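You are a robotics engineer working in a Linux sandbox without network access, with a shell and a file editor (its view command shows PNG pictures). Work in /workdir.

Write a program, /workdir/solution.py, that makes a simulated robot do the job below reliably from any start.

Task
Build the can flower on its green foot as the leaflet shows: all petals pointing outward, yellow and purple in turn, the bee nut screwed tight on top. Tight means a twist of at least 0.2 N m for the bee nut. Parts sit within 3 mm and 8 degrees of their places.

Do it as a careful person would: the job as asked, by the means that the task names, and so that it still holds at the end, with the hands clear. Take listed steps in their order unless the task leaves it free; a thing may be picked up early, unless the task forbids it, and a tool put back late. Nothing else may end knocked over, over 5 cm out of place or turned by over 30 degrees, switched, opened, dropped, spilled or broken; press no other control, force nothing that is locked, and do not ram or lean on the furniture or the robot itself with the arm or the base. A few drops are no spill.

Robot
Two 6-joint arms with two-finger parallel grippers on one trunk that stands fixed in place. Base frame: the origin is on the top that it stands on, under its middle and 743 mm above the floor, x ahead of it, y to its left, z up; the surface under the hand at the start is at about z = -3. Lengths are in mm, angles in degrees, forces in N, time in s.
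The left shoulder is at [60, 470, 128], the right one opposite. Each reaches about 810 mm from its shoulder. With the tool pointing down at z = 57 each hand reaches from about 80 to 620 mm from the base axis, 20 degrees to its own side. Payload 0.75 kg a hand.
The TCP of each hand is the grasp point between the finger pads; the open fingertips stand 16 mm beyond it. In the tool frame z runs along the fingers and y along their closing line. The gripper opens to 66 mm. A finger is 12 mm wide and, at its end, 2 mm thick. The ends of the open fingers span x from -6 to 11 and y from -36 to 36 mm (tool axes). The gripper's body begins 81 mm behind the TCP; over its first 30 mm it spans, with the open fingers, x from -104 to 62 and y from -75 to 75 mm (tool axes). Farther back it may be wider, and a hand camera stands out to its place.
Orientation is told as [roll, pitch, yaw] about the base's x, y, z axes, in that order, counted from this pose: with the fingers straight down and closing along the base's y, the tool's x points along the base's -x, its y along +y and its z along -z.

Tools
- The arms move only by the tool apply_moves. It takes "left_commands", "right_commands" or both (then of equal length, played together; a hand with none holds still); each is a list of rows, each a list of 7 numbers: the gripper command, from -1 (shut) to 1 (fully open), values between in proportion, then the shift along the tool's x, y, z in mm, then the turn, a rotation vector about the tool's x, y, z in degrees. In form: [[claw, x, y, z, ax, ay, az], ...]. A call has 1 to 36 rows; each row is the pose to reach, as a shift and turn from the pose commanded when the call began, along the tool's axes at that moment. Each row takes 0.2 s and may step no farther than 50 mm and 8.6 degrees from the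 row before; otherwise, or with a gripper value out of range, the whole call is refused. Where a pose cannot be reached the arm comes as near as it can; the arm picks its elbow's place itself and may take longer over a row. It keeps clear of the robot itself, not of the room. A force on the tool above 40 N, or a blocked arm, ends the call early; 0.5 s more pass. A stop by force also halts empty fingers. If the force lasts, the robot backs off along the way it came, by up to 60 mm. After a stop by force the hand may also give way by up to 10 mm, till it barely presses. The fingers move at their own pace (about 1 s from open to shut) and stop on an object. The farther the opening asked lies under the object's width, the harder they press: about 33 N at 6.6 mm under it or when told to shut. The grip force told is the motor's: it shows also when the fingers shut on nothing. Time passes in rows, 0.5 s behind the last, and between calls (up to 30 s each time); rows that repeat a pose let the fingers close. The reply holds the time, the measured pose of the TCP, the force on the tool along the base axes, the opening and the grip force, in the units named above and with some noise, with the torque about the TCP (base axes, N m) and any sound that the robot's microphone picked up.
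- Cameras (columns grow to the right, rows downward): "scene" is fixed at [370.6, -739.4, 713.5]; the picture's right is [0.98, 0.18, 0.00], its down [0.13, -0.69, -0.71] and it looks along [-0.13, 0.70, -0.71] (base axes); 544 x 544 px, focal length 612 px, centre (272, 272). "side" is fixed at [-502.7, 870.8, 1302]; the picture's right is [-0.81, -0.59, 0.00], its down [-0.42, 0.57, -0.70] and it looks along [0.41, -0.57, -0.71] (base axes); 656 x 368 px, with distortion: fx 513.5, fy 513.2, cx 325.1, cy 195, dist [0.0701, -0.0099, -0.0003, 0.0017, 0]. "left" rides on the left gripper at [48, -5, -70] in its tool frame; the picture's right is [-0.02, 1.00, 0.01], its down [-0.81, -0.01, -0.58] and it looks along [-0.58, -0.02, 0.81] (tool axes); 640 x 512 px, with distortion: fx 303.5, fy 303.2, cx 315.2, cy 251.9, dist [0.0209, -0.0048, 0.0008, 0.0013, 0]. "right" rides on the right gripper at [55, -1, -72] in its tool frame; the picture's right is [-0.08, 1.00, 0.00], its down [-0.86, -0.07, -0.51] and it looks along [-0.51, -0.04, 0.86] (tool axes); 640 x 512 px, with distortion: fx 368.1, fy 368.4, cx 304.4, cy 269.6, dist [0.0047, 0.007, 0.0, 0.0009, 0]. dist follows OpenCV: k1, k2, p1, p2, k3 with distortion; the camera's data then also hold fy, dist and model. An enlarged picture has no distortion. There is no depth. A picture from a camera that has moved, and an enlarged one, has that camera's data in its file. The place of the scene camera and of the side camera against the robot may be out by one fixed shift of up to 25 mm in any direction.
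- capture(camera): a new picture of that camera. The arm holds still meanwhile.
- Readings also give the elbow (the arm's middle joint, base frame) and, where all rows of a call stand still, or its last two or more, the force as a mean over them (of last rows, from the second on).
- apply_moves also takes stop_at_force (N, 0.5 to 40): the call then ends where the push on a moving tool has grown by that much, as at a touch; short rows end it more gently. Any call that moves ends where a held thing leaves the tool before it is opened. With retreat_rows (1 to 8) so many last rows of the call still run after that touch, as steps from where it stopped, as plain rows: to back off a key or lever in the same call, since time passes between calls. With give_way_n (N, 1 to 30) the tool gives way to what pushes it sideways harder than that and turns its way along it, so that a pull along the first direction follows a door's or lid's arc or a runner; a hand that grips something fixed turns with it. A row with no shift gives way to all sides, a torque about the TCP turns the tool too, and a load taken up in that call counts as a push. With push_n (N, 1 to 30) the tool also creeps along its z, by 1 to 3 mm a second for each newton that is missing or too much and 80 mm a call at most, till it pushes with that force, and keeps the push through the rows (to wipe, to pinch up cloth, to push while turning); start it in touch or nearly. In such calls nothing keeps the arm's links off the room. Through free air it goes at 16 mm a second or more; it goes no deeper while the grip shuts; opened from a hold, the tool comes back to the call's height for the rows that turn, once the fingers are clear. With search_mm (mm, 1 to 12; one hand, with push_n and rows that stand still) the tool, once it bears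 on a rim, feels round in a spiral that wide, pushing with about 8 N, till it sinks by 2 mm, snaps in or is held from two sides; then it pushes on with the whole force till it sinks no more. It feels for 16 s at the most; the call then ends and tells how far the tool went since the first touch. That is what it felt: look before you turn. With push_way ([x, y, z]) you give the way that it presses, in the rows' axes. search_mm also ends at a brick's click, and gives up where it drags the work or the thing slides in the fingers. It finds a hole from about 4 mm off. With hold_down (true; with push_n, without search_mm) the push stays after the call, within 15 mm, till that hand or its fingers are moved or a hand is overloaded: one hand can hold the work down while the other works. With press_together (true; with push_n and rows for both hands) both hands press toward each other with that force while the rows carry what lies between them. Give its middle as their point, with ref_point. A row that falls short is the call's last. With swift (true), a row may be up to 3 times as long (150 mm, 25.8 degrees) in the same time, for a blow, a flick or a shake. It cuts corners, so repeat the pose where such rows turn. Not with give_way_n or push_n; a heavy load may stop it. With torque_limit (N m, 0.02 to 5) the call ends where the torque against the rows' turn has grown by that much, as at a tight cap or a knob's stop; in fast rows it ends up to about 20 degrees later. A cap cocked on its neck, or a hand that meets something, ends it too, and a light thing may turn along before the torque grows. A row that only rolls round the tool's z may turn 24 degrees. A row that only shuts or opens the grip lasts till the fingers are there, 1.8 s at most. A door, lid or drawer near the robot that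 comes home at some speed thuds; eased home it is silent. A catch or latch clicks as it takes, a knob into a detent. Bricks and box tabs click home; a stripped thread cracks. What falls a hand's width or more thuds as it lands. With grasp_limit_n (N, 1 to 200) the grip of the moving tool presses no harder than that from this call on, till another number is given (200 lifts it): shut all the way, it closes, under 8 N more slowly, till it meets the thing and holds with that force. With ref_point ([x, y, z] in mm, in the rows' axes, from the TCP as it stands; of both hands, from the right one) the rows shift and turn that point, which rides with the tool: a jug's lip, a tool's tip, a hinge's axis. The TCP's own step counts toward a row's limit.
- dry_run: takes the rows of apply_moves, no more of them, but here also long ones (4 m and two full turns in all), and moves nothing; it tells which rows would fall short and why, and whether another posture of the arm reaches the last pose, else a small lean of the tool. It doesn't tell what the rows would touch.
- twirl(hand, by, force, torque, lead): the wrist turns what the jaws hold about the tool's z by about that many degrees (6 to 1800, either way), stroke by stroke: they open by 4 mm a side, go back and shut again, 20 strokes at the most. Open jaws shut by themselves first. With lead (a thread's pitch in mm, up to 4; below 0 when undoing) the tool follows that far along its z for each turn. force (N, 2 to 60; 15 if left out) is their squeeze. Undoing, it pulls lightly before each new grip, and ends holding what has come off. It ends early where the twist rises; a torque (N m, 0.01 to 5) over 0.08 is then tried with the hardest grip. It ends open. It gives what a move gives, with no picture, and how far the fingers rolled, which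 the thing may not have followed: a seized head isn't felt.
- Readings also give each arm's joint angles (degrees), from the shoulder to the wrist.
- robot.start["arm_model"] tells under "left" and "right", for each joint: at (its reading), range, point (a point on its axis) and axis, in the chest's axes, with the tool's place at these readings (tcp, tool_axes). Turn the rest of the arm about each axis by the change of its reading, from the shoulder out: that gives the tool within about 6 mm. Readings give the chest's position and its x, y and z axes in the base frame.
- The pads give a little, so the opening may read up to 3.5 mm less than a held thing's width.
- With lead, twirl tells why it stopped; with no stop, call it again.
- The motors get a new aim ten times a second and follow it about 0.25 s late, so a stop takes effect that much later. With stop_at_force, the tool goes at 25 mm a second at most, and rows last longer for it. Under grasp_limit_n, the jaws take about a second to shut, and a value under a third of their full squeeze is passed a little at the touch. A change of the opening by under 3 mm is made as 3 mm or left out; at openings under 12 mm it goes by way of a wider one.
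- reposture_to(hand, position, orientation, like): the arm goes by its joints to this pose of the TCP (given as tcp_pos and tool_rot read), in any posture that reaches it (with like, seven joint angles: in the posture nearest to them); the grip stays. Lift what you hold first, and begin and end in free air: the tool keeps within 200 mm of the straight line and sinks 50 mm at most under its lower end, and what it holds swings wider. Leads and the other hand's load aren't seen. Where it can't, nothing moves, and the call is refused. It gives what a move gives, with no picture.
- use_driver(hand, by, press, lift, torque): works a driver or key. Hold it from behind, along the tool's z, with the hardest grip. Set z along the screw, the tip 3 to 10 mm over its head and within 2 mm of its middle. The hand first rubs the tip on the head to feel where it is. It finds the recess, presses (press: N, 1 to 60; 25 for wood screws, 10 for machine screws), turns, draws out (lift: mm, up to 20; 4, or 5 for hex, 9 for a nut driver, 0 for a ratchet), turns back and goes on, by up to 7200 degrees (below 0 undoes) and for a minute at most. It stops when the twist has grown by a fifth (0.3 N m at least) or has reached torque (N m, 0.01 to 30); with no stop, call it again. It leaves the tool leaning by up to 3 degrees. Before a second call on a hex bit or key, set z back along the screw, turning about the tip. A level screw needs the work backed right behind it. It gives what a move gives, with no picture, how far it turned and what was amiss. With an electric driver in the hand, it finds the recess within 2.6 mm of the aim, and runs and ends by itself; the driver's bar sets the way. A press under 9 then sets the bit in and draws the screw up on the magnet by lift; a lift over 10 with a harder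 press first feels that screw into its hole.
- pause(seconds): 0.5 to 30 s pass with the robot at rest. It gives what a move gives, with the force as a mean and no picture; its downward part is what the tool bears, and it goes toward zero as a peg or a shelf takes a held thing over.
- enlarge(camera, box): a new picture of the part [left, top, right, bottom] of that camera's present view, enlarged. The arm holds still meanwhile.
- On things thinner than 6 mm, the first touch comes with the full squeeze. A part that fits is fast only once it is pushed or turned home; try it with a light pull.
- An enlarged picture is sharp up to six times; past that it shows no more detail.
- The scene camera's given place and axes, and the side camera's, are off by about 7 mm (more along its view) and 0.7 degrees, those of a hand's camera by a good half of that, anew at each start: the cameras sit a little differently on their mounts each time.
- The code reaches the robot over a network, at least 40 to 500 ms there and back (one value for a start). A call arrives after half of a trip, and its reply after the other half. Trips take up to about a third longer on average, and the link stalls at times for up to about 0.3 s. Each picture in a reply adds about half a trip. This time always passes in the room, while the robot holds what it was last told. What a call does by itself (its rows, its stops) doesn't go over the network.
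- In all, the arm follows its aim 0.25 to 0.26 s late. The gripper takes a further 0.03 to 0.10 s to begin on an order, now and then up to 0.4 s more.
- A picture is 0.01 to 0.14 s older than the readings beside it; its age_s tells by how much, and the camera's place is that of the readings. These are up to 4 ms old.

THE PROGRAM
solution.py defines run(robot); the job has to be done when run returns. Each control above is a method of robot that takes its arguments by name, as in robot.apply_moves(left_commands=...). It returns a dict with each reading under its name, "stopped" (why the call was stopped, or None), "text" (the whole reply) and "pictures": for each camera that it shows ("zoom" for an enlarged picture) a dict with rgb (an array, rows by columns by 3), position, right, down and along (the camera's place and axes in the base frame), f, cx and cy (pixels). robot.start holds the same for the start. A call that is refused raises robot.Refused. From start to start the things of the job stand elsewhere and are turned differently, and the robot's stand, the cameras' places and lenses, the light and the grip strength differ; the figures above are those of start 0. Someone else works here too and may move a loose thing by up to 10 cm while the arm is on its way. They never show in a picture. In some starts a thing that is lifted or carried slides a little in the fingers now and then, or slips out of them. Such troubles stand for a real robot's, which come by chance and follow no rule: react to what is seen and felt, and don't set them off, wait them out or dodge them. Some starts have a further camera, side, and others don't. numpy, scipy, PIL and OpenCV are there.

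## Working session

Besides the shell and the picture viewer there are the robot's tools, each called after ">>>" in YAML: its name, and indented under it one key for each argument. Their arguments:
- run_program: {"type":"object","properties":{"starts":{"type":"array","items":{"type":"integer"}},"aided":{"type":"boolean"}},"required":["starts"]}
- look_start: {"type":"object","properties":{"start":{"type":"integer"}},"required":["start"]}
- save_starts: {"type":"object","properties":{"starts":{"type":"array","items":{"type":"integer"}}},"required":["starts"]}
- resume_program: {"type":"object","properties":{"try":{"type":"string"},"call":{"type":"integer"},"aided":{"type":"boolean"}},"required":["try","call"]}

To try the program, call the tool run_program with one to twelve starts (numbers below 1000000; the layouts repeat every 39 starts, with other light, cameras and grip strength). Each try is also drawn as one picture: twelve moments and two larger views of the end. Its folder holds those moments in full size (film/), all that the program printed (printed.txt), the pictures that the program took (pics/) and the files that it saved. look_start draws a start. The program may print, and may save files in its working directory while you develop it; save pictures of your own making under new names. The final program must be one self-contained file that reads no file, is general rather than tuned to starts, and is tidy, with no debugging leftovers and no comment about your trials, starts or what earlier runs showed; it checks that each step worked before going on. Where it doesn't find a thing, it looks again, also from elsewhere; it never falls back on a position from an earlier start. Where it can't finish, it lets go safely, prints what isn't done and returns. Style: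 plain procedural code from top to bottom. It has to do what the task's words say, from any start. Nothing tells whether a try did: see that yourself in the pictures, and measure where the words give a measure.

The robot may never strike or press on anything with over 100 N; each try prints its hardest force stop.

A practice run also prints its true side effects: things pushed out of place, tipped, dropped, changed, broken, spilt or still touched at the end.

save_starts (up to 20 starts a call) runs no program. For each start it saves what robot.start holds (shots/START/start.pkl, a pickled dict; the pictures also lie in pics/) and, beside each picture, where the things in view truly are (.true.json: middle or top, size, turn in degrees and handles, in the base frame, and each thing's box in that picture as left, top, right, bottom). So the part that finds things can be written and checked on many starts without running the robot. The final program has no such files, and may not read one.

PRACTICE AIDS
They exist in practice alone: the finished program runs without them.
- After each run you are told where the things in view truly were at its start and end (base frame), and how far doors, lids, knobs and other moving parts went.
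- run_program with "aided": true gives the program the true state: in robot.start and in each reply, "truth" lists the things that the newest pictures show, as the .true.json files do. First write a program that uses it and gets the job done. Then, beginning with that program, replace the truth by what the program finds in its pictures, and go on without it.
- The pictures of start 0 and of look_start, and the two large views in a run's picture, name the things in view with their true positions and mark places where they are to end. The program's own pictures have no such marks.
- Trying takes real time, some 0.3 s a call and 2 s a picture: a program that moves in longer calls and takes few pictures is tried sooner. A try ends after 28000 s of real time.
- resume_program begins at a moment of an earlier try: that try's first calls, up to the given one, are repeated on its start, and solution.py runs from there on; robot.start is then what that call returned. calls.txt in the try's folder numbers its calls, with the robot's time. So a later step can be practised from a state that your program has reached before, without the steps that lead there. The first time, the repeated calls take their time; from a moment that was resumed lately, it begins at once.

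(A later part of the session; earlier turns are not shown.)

```bash
cd /workdir && wc -l src/*.py && ls dev && ls
```

```text
   107 src/00_head.py
   267 src/10_arm.py
   151 src/20_shapes.py
   150 src/30_space.py
   153 src/40_pictures.py
   244 src/50_fitting.py
    63 src/55_map.py
   279 src/60_survey.py
   257 src/65_looking.py
   315 src/70_planning.py
   298 src/80_handling.py
   177 src/85_nut.py
   170 src/90_job.py
  2631 total
__pycache__
a1.py
a2.py
a3.py
a4.py
a5.py
b1.py
b2.py
b3.py
b4.py
b5.py
b6.py
b7.py
b8.py
b9.py
build.sh
c1.py
c2.py
c3.py
cal1.pkl
d1.py
d10.py
d2.py
d3.py
d4.py
d5.py
d6.py
d7.py
d8.py
d9.py
disc7.pkl
e1.py
e10.py
e11.py
e12.py
e13.py
e14.py
e15.py
e2.py
e20.py
e21.py
e3.py
e4.py
e5.py
e6.py
e7.py
e8.py
e9.py
ed.py
f1.py
f2.py
f3.py
f4.py
f5.py
f6.py
fit0.py
full.py
g1.py
g2.py
g3.py
g4.py
g5.py
h1.py
h2.py
h3.py
hooks.py
hues.pkl
i1.py
i2.py
i3.py
i4.py
i5.py
i6.py
i7.py
i8.py
i9.py
j1.py
k1.py
k10.py
k2.py
k3.py
k4.py
k5.py
k6.py
k7.py
k8.py
k9.py
lg.sh
lib0.py
m1.py
m10.py
m11.py
m12.py
m2.py
m3.py
m4.py
m5.py
m6.py
m7.py
m8.py
m9.py
mont.py
n1.py
n2.py
n3.py
n4.py
obs11.pkl
off.py
paint0.pkl
paint1.pkl
picks.py
rect.py
sb.sh
scales.npy
smoke.py
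surv0.pkl
surv1.pkl
tq.py
truth.py
undef.py
use.sh
v.py
__pycache__
dev
main.py
old
pics
runs
shots
solution.py
src
start0
view
```

```bash
cd /workdir && cat src/00_head.py src/10_arm.py
```

```text
"""Builds the can flower with two arms and their hand cameras.

Lengths are in mm and angles in degrees. Poses are 4 x 4 matrices, in the base frame unless told otherwise.
"""
import itertools

import cv2
import numpy as np
from numpy.linalg import inv, norm
from scipy.optimize import linear_sum_assignment
from scipy.spatial import ConvexHull, cKDTree
from scipy.spatial.transform import Rotation

HANDS = ("left", "right")
UP = np.array([0.0, 0.0, 1.0])

LINK = {}    # the robot and its latest readings
ARMS = {}    # for each hand: its command, friction and calibration
WORLD = {}   # what has been seen on the table
SHAPES = {}  # the models of the parts, at their present size


class Setback(Exception):
    """A step did not work; it may be tried again."""


def attempt(action, *arguments, **options):
    """Takes a step, and tells of a setback in it. Pictures that make no sense count as one."""
    try:
        action(*arguments, **options)
    except (Setback, ValueError, IndexError, cv2.error) as setback:
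        print(f"Setback: {setback}.")


# ---------------------------------------------------------------- geometry

def rot(vector):
    return Rotation.from_rotvec(np.radians(vector)).as_matrix()


def rot_vector(matrix):
    return np.degrees(Rotation.from_matrix(matrix).as_rotvec())


def frame(matrix=None, place=(0, 0, 0)):
    pose = np.eye(4)
    if matrix is not None:
        pose[:3, :3] = matrix
    pose[:3, 3] = place
    return pose


def shift(x=0.0, y=0.0, z=0.0):
    return frame(None, (x, y, z))


def turn(axis, angle):
    """A turn about "x", "y" or "z"."""
    i, j = {"x": (1, 2), "y": (2, 0), "z": (0, 1)}[axis]
    pose = np.eye(4)
    pose[i, i] = pose[j, j] = np.cos(np.radians(angle))
    pose[j, i] = np.sin(np.radians(angle))
    pose[i, j] = -pose[j, i]
    return pose


def nudge(six):
    return frame(rot(six[3:6]), six[:3])


def six_of(pose):
    return np.r_[pose[:3, 3], rot_vector(pose[:3, :3])]


def moved(pose, points):
    return np.asarray(points) @ pose[:3, :3].T + pose[:3, 3]


def unit(vector):
    return vector / (norm(vector, axis=-1, keepdims=True) + 1e-12)


def wrap(angle, period=360.0):
    return (angle + period / 2) % period - period / 2


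def bearing(vector):
    return np.degrees(np.arctan2(vector[1], vector[0]))


def angle_between(a, b):
    return np.degrees(np.arctan2(norm(np.cross(a, b)), np.dot(a, b)))


def aligned(pose, axis):
    """The pose turned the shortest way about its origin till its z runs along the axis."""
    swing = unit(np.cross(pose[:3, 2], axis)) * angle_between(pose[:3, 2], axis)
    return frame(rot(swing) @ pose[:3, :3], pose[:3, 3])


def straight(start, end, step=12.0, swing=6.0):
    """Poses along the straight way from start (left out) to end."""
    way, twist = end[:3, 3] - start[:3, 3], rot_vector(start[:3, :3].T @ end[:3, :3])
    count = max(1, int(np.ceil(max(norm(way) / step, norm(twist) / swing))))
    return [frame(start[:3, :3] @ rot(twist * t), start[:3, 3] + way * t) for t in np.arange(1, count + 1) / count]


# ---------------------------------------------------------------- the arms

JOINTS = [0, 1, 3, 4, 5, 6]
UPPER_ARM, FOREARM, HAND_LENGTH = np.array([59.55, 0.0, 300.0]), 300.0, 199.75
LOWEST = np.array([-165.0, -95.0, 26.0, -165.0, 14.0, -170.0])
HIGHEST = np.array([165.0, 66.0, 162.0, 165.0, 121.0, 170.0])
FULL_GAP = 66.0

# The joints stick and slip. For each: its shortest step, and the scatter of its stops.
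LEAST_STEP = np.array([0.20, 0.25, 0.40, 0.30, 0.30, 0.30])
SCATTER = np.array([0.07, 0.10, 0.16, 0.11, 0.12, 0.13])
# By how much the joints' sag and friction differ from posture to posture.
WANDER = np.array([0.05, 0.15, 0.15, 0.10, 0.10, 0.10, 0.03, 0.10, 0.08, 0.05, 0.05, 0.05])
STIFFNESS = np.array([0.65, 3.9, 3.4, 1.15, 0.55, 0.15])  # N m for each degree
SHOULDER = np.eye(6)[1]


def set_up_arms(robot):
    LINK.update(robot=robot, last=robot.start)
    for hand in HANDS:
        model = robot.start["arm_model"][hand]
        side = np.sign(model["axis"][0][2])
        ARMS[hand] = dict(
            shoulder=np.add(model["point"][1], np.round(robot.start["chest position"])),
            signs=np.array([side, 1, 1, side, 1, side]), offsets=np.zeros(6), gap=FULL_GAP, load=None,
            friction=np.zeros(12), shake=0.0, casts=[], finger_score=0.0)
        forget_command(hand)
        mount = inv(read_pose(hand)) @ camera_frame(robot.start["pictures"][hand])
        ARMS[hand].update(told_mount=mount, sighted_mount=mount, mount=mount, lens=lens_of(robot.start["pictures"][hand]))


def forget_command(hand):
    """Takes the commanded pose, which the robot does not tell, to lie somewhere near the one that is read."""
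    ARMS[hand].update(command=read_pose(hand), doubt=np.diag(np.r_[5, 5, 7, 0.6, 0.6, 0.4, WANDER] ** 2))


def read_pose(hand):
    turned = Rotation.from_euler("xyz", LINK["last"][hand + "_tool_rot"], degrees=True).as_matrix()
    return frame(turned, LINK["last"][hand + "_tcp_pos"]) @ turn("y", 180)


def camera_frame(picture):
    axes = np.array([picture["right"], picture["down"], picture["along"]]).T
    return frame(Rotation.from_matrix(axes).as_matrix(), picture["position"])


def lens_of(picture):
    return dict(focal=picture["f"], centre=np.array([picture["cx"], picture["cy"]]) - 0.5,
                size=np.array(np.shape(picture["rgb"])[1::-1]))


def other(hand):
    return HANDS[1 - HANDS.index(hand)]


def forward(hand, joints):
    q = joints * ARMS[hand]["signs"]
    elbow = shift(*ARMS[hand]["shoulder"]) @ turn("z", q[0]) @ turn("y", q[1]) @ shift(*UPPER_ARM)
    wrist = elbow @ turn("y", q[2]) @ shift(z=FOREARM) @ turn("z", q[3]) @ turn("y", q[4])
    return wrist @ turn("z", q[5]) @ shift(z=HAND_LENGTH)


def inverse(hand, poses):
    """The joint angles, elbow up, for one pose or for a stack of them."""
    poses = np.asarray(poses)
    x, y, z = np.moveaxis(poses[..., :3, 3] - HAND_LENGTH * poses[..., :3, 2] - ARMS[hand]["shoulder"], -1, 0)
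    upper, crook = norm(UPPER_ARM), np.arctan2(UPPER_ARM[0], UPPER_ARM[2])
    bend = np.arccos(np.clip((x * x + y * y + z * z - upper ** 2 - FOREARM ** 2) / (2 * upper * FOREARM), -1, 1))
    waist = np.arctan2(y, x)
    lean = np.arctan2(np.hypot(x, y), z) - np.arctan2(FOREARM * np.sin(bend), upper + FOREARM * np.cos(bend))
    forearm = Rotation.from_euler("ZY", np.stack([waist, lean + bend], -1)).as_matrix()
    rest = np.swapaxes(forearm, -1, -2) @ poses[..., :3, :3]
    joints = [waist, lean - crook, bend + crook, np.arctan2(rest[..., 1, 2], rest[..., 0, 2]),
              np.arccos(np.clip(rest[..., 2, 2], -1, 1)), np.arctan2(rest[..., 2, 1], -rest[..., 2, 0])]
    return np.degrees(np.stack(joints, -1)) * ARMS[hand]["signs"]


def joints_for(hand, poses):
    """The joint readings at which the tool truly has these poses."""
    return wrap(inverse(hand, poses) - ARMS[hand]["offsets"])


def pose_at(hand, joints):
    return forward(hand, joints + ARMS[hand]["offsets"])


def joint_room(joints):
    return np.minimum(joints - LOWEST, HIGHEST - joints).min(-1)


def jacobian(hand, joints):
    back = inv(forward(hand, joints))
    return np.stack([six_of(back @ forward(hand, joints + step)) * 100 for step in np.eye(6) / 100], 1)


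def read_joints(hand):
    """The joint readings, made finer by the reading of the tool's pose."""
    joints = np.array(LINK["last"][hand + "_joint angles"])[JOINTS]
    slope = jacobian(hand, joints)
    rest = six_of(inv(forward(hand, joints)) @ read_pose(hand))
    return joints + np.linalg.solve(slope.T @ slope + np.eye(6), slope.T @ rest)


def tool_pose(hand):
    return pose_at(hand, read_joints(hand))


def finger_gap(hand):
    return LINK["last"][hand + "_finger_gap"]


def coming_gap(hand):
    """The opening that the fingers have, or take with the next move."""
    return finger_gap(hand) if ARMS[hand]["load"] else ARMS[hand]["gap"]


def call(name, **arguments):
    try:
        reply = getattr(LINK["robot"], name)(**arguments)
    except LINK["robot"].Refused as refusal:
        raise Setback(f"{name} was refused: {refusal}") from None
    if "left_tcp_pos" in reply:
        LINK["last"] = reply
    return reply


def send(hand, poses, last_gap=None, **options):
    """Plays commanded poses as rows, and keeps track of where the command stands."""
    arm = ARMS[hand]
    gaps = [arm["gap"]] * (len(poses) - 1) + [arm["gap"] if last_gap is None else last_gap]
    for first in range(0, len(poses), 36):
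        batch, back = list(zip(poses, gaps))[first:first + 36], inv(arm["command"])
        rows = [np.r_[2 * gap / FULL_GAP - 1, six_of(back @ pose)].tolist() for pose, gap in batch]
        reply = call("apply_moves", **{hand + "_commands": rows}, **options)
        arm["command"], arm["gap"] = batch[-1]
        if reply["stopped"] or "out of reach" in reply["text"]:
            for side in HANDS:
                forget_command(side)
            raise Setback(reply["stopped"] or "the arm fell short")


def order_for(hand, joints, way):
    """What to command for the joints to stop at these readings, each sliding the given way or left slack."""
    lean, crook, twist, bend = np.radians(joints[1:5])
    load = 0.15 * np.cos(lean) + 0.75 * np.sin(lean) + np.sin(lean + crook) * (0.45 + 0.15 * np.cos(bend)) \
        + 0.15 * np.cos(lean + crook) * np.sin(bend) * np.cos(twist)
    sag, drag = ARMS[hand]["friction"].reshape(2, 6) + [[0, 1.17 * load, 0.45, 0, 0, 0],
                                                        [0.1, 0.2 + 0.67 * abs(load), 0.4, 0.18, 0.2, 0.16]]
    return joints - sag + drag * way


def follow(hand, path, rest=1, free=True, **options):
    """Leads the joints along a path. The move is free if it is to touch nothing at its end."""
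    arm, start = ARMS[hand], read_joints(hand)
    kept = np.r_[np.ones(6), np.full(12, np.exp(-norm(path[-1] - start) / 150 - 0.01))]
    arm["friction"] = arm["friction"] * kept[6:]
    arm["doubt"] = arm["doubt"] * np.outer(kept, kept) + np.diag(np.r_[np.zeros(6), WANDER] ** 2 * (1 - kept ** 2))
    reach, swing = (140.0, 24.0) if options.get("swift") else (48.0, 8.3)
    stretch, poses, shake = np.zeros(6), [arm["command"]], arm["shake"]
    for joints, step in zip(path, np.diff([start, *path], axis=0)):
        stretch = np.where(step * stretch < 0, 0, stretch) + step
        pose = forward(hand, order_for(hand, joints, np.clip(stretch / 0.1, -1, 1)))
        shake = 0.6 * shake + 0.025 * norm((pose - poses[-1])[:3, 3])
        poses += straight(poses[-1], pose, reach, swing)
    arm["shake"] = shake
    send(hand, poses[1:] + poses[-1:] * rest, **options)
    if free and rest:
        slide = read_joints(hand) - path[-1] + stretch
        learn_friction(hand, np.where(np.abs(stretch) >= LEAST_STEP, np.sign(stretch), np.sign(slide) * (np.abs(slide) > 0.2)))


def learn_friction(hand, way):
    """Learns from where the sliding joints stopped how the command truly stands, and how they sag and drag."""
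    arm, joints = ARMS[hand], read_joints(hand)
    orders = inverse(hand, [nudge(step) @ arm["command"] for step in np.eye(7, 6) / 100])
    slopes = np.c_[100 * wrap(orders[:6] - orders[6]).T, np.eye(6), -np.diag(way)] * np.abs(way)[:, None]
    miss = wrap(order_for(hand, joints, way) - orders[6]) * np.abs(way)
    shaking = np.diag(np.r_[np.full(3, 0.7 + arm["shake"]), np.zeros(15)] ** 2)
    expected = slopes @ (arm["doubt"] + shaking) @ slopes.T + np.diag(SCATTER ** 2)
    gain = arm["doubt"] @ slopes.T @ inv(expected)
    surprise = max(1.0, np.sqrt(miss @ inv(expected) @ miss) / 6)
    change = gain @ miss / surprise
    arm.update(command=nudge(change[:6]) @ arm["command"], friction=arm["friction"] + change[6:],
               doubt=(arm["doubt"] - gain @ expected @ gain.T) * min(surprise, 2) ** 2)


def glide(hand, goal, step=12.0, rest=1, free=True):
    """Moves the tool in a straight line."""
    path = joints_for(hand, straight(tool_pose(hand), goal, step))
    if joint_room(path).min() < -3 or np.abs(np.diff([read_joints(hand), *path], axis=0)).max() > 45:
        raise Setback("the way is out of reach")
    follow(hand, path, rest, free)


def step_joints(hand, change, free=True):
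    """Moves some joints and leaves the others stuck. Too short a step takes a run-up."""
    start = read_joints(hand)
    run_up = start - 1.3 * LEAST_STEP * np.sign(change) * (np.abs(change) < LEAST_STEP)
    count = int(np.clip(np.abs(start + change - run_up).max() / 0.45, 1, 5))
    path = [run_up] * (2 if np.any(run_up != start) else 0)
    follow(hand, path + list(np.linspace(run_up, start + change, count + 1)[1:]), free=free)


def sinking_way(hand, joints, point):
    """How a point that rides with the tool moves for one degree of the shoulder."""
    return moved(pose_at(hand, joints + SHOULDER / 2), point) - moved(pose_at(hand, joints - SHOULDER / 2), point)


def poised(hand, goal, point, rise):
    """The tool pose from which the shoulder alone lowers a point by so much to where the goal puts it."""
    joints = joints_for(hand, goal)
    return pose_at(hand, joints + SHOULDER * rise / sinking_way(hand, joints, point)[2])


def miss_of(hand, goal, point):
    """How far a point that rides with the tool lies from where the goal puts it."""
    return moved(tool_pose(hand), point) - moved(goal, point)


def aiming_errors(hand, joints, goal, point, across):
    """The errors across the shoulder's way, in height and in turn, as shares of what will do."""
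    pose, way = pose_at(hand, joints), sinking_way(hand, joints, point)
    miss = moved(pose, point) - moved(goal, point)
    return np.r_[(miss - way * miss[2] / way[2])[:2] / across, miss[2] / 2.2, six_of(inv(goal) @ pose)[3:] / 2.0]


def settle(hand, goal, point, across):
    """Brings a point that rides with the tool to where the goal puts it, by as few joints as will do."""
    subsets = [np.array(subset) for subset in itertools.product((0, 1), repeat=6) if any(subset)]
    for number in itertools.count():
        joints = read_joints(hand)
        errors = aiming_errors(hand, joints, goal, point, across)
        if max(norm(errors[:2]), abs(errors[2]), norm(errors[3:])) < 1 + 0.2 * max(number - 4, 0):
            return
        if number > 10:
            forget_command(hand)
            raise Setback("the arm does not settle")
        slopes = np.stack([aiming_errors(hand, joints + step, goal, point, across) - errors for step in np.eye(6) / 10], 1) * 10
        changes = [-np.linalg.solve(slopes.T @ slopes * np.outer(subset, subset) + 0.01 * np.eye(6), errors @ slopes * subset)
                   for subset in subsets]
        costs = [norm(errors + slopes @ change) ** 2 + norm(slopes * SCATTER * subset) ** 2
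                 + 0.25 * np.sum(subset * (np.abs(change) < LEAST_STEP)) for subset, change in zip(subsets, changes)]
        step_joints(hand, changes[np.argmin(costs)] * subsets[np.argmin(costs)])


def dip(hand, goal, point, free=True):
    """Lowers a point that rides with the tool to the goal's height by the shoulder. Tells how far it stays short."""
    rate = sinking_way(hand, read_joints(hand), point)[2]
    step_joints(hand, SHOULDER * -miss_of(hand, goal, point)[2] / rate, free)
    return miss_of(hand, goal, point)[2]


def set_gap(hand, gap):
    """Moves the fingers, with all joints left slack in the middles of their dead bands."""
    arm = ARMS[hand]
    slack = straight(arm["command"], forward(hand, order_for(hand, read_joints(hand), 0)), 48.0, 8.3)
    send(hand, slack + slack[-1:], last_gap=gap)


def swing_path(hand, start, end):
    """A straight way in joint space, in steps of one row."""
    poses = [forward(hand, start + (end - start) * t) for t in np.linspace(0, 1, 7)]
    steps = np.array([six_of(inv(a) @ b) for a, b in zip(poses, poses[1:])])
    count = int(6 * max(norm(steps[:, :3], axis=1).max() / 45, norm(steps[:, 3:], axis=1).max() / 16)) + 1
    return [start + (end - start) * t for t in np.arange(1, count + 1) / count]
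```

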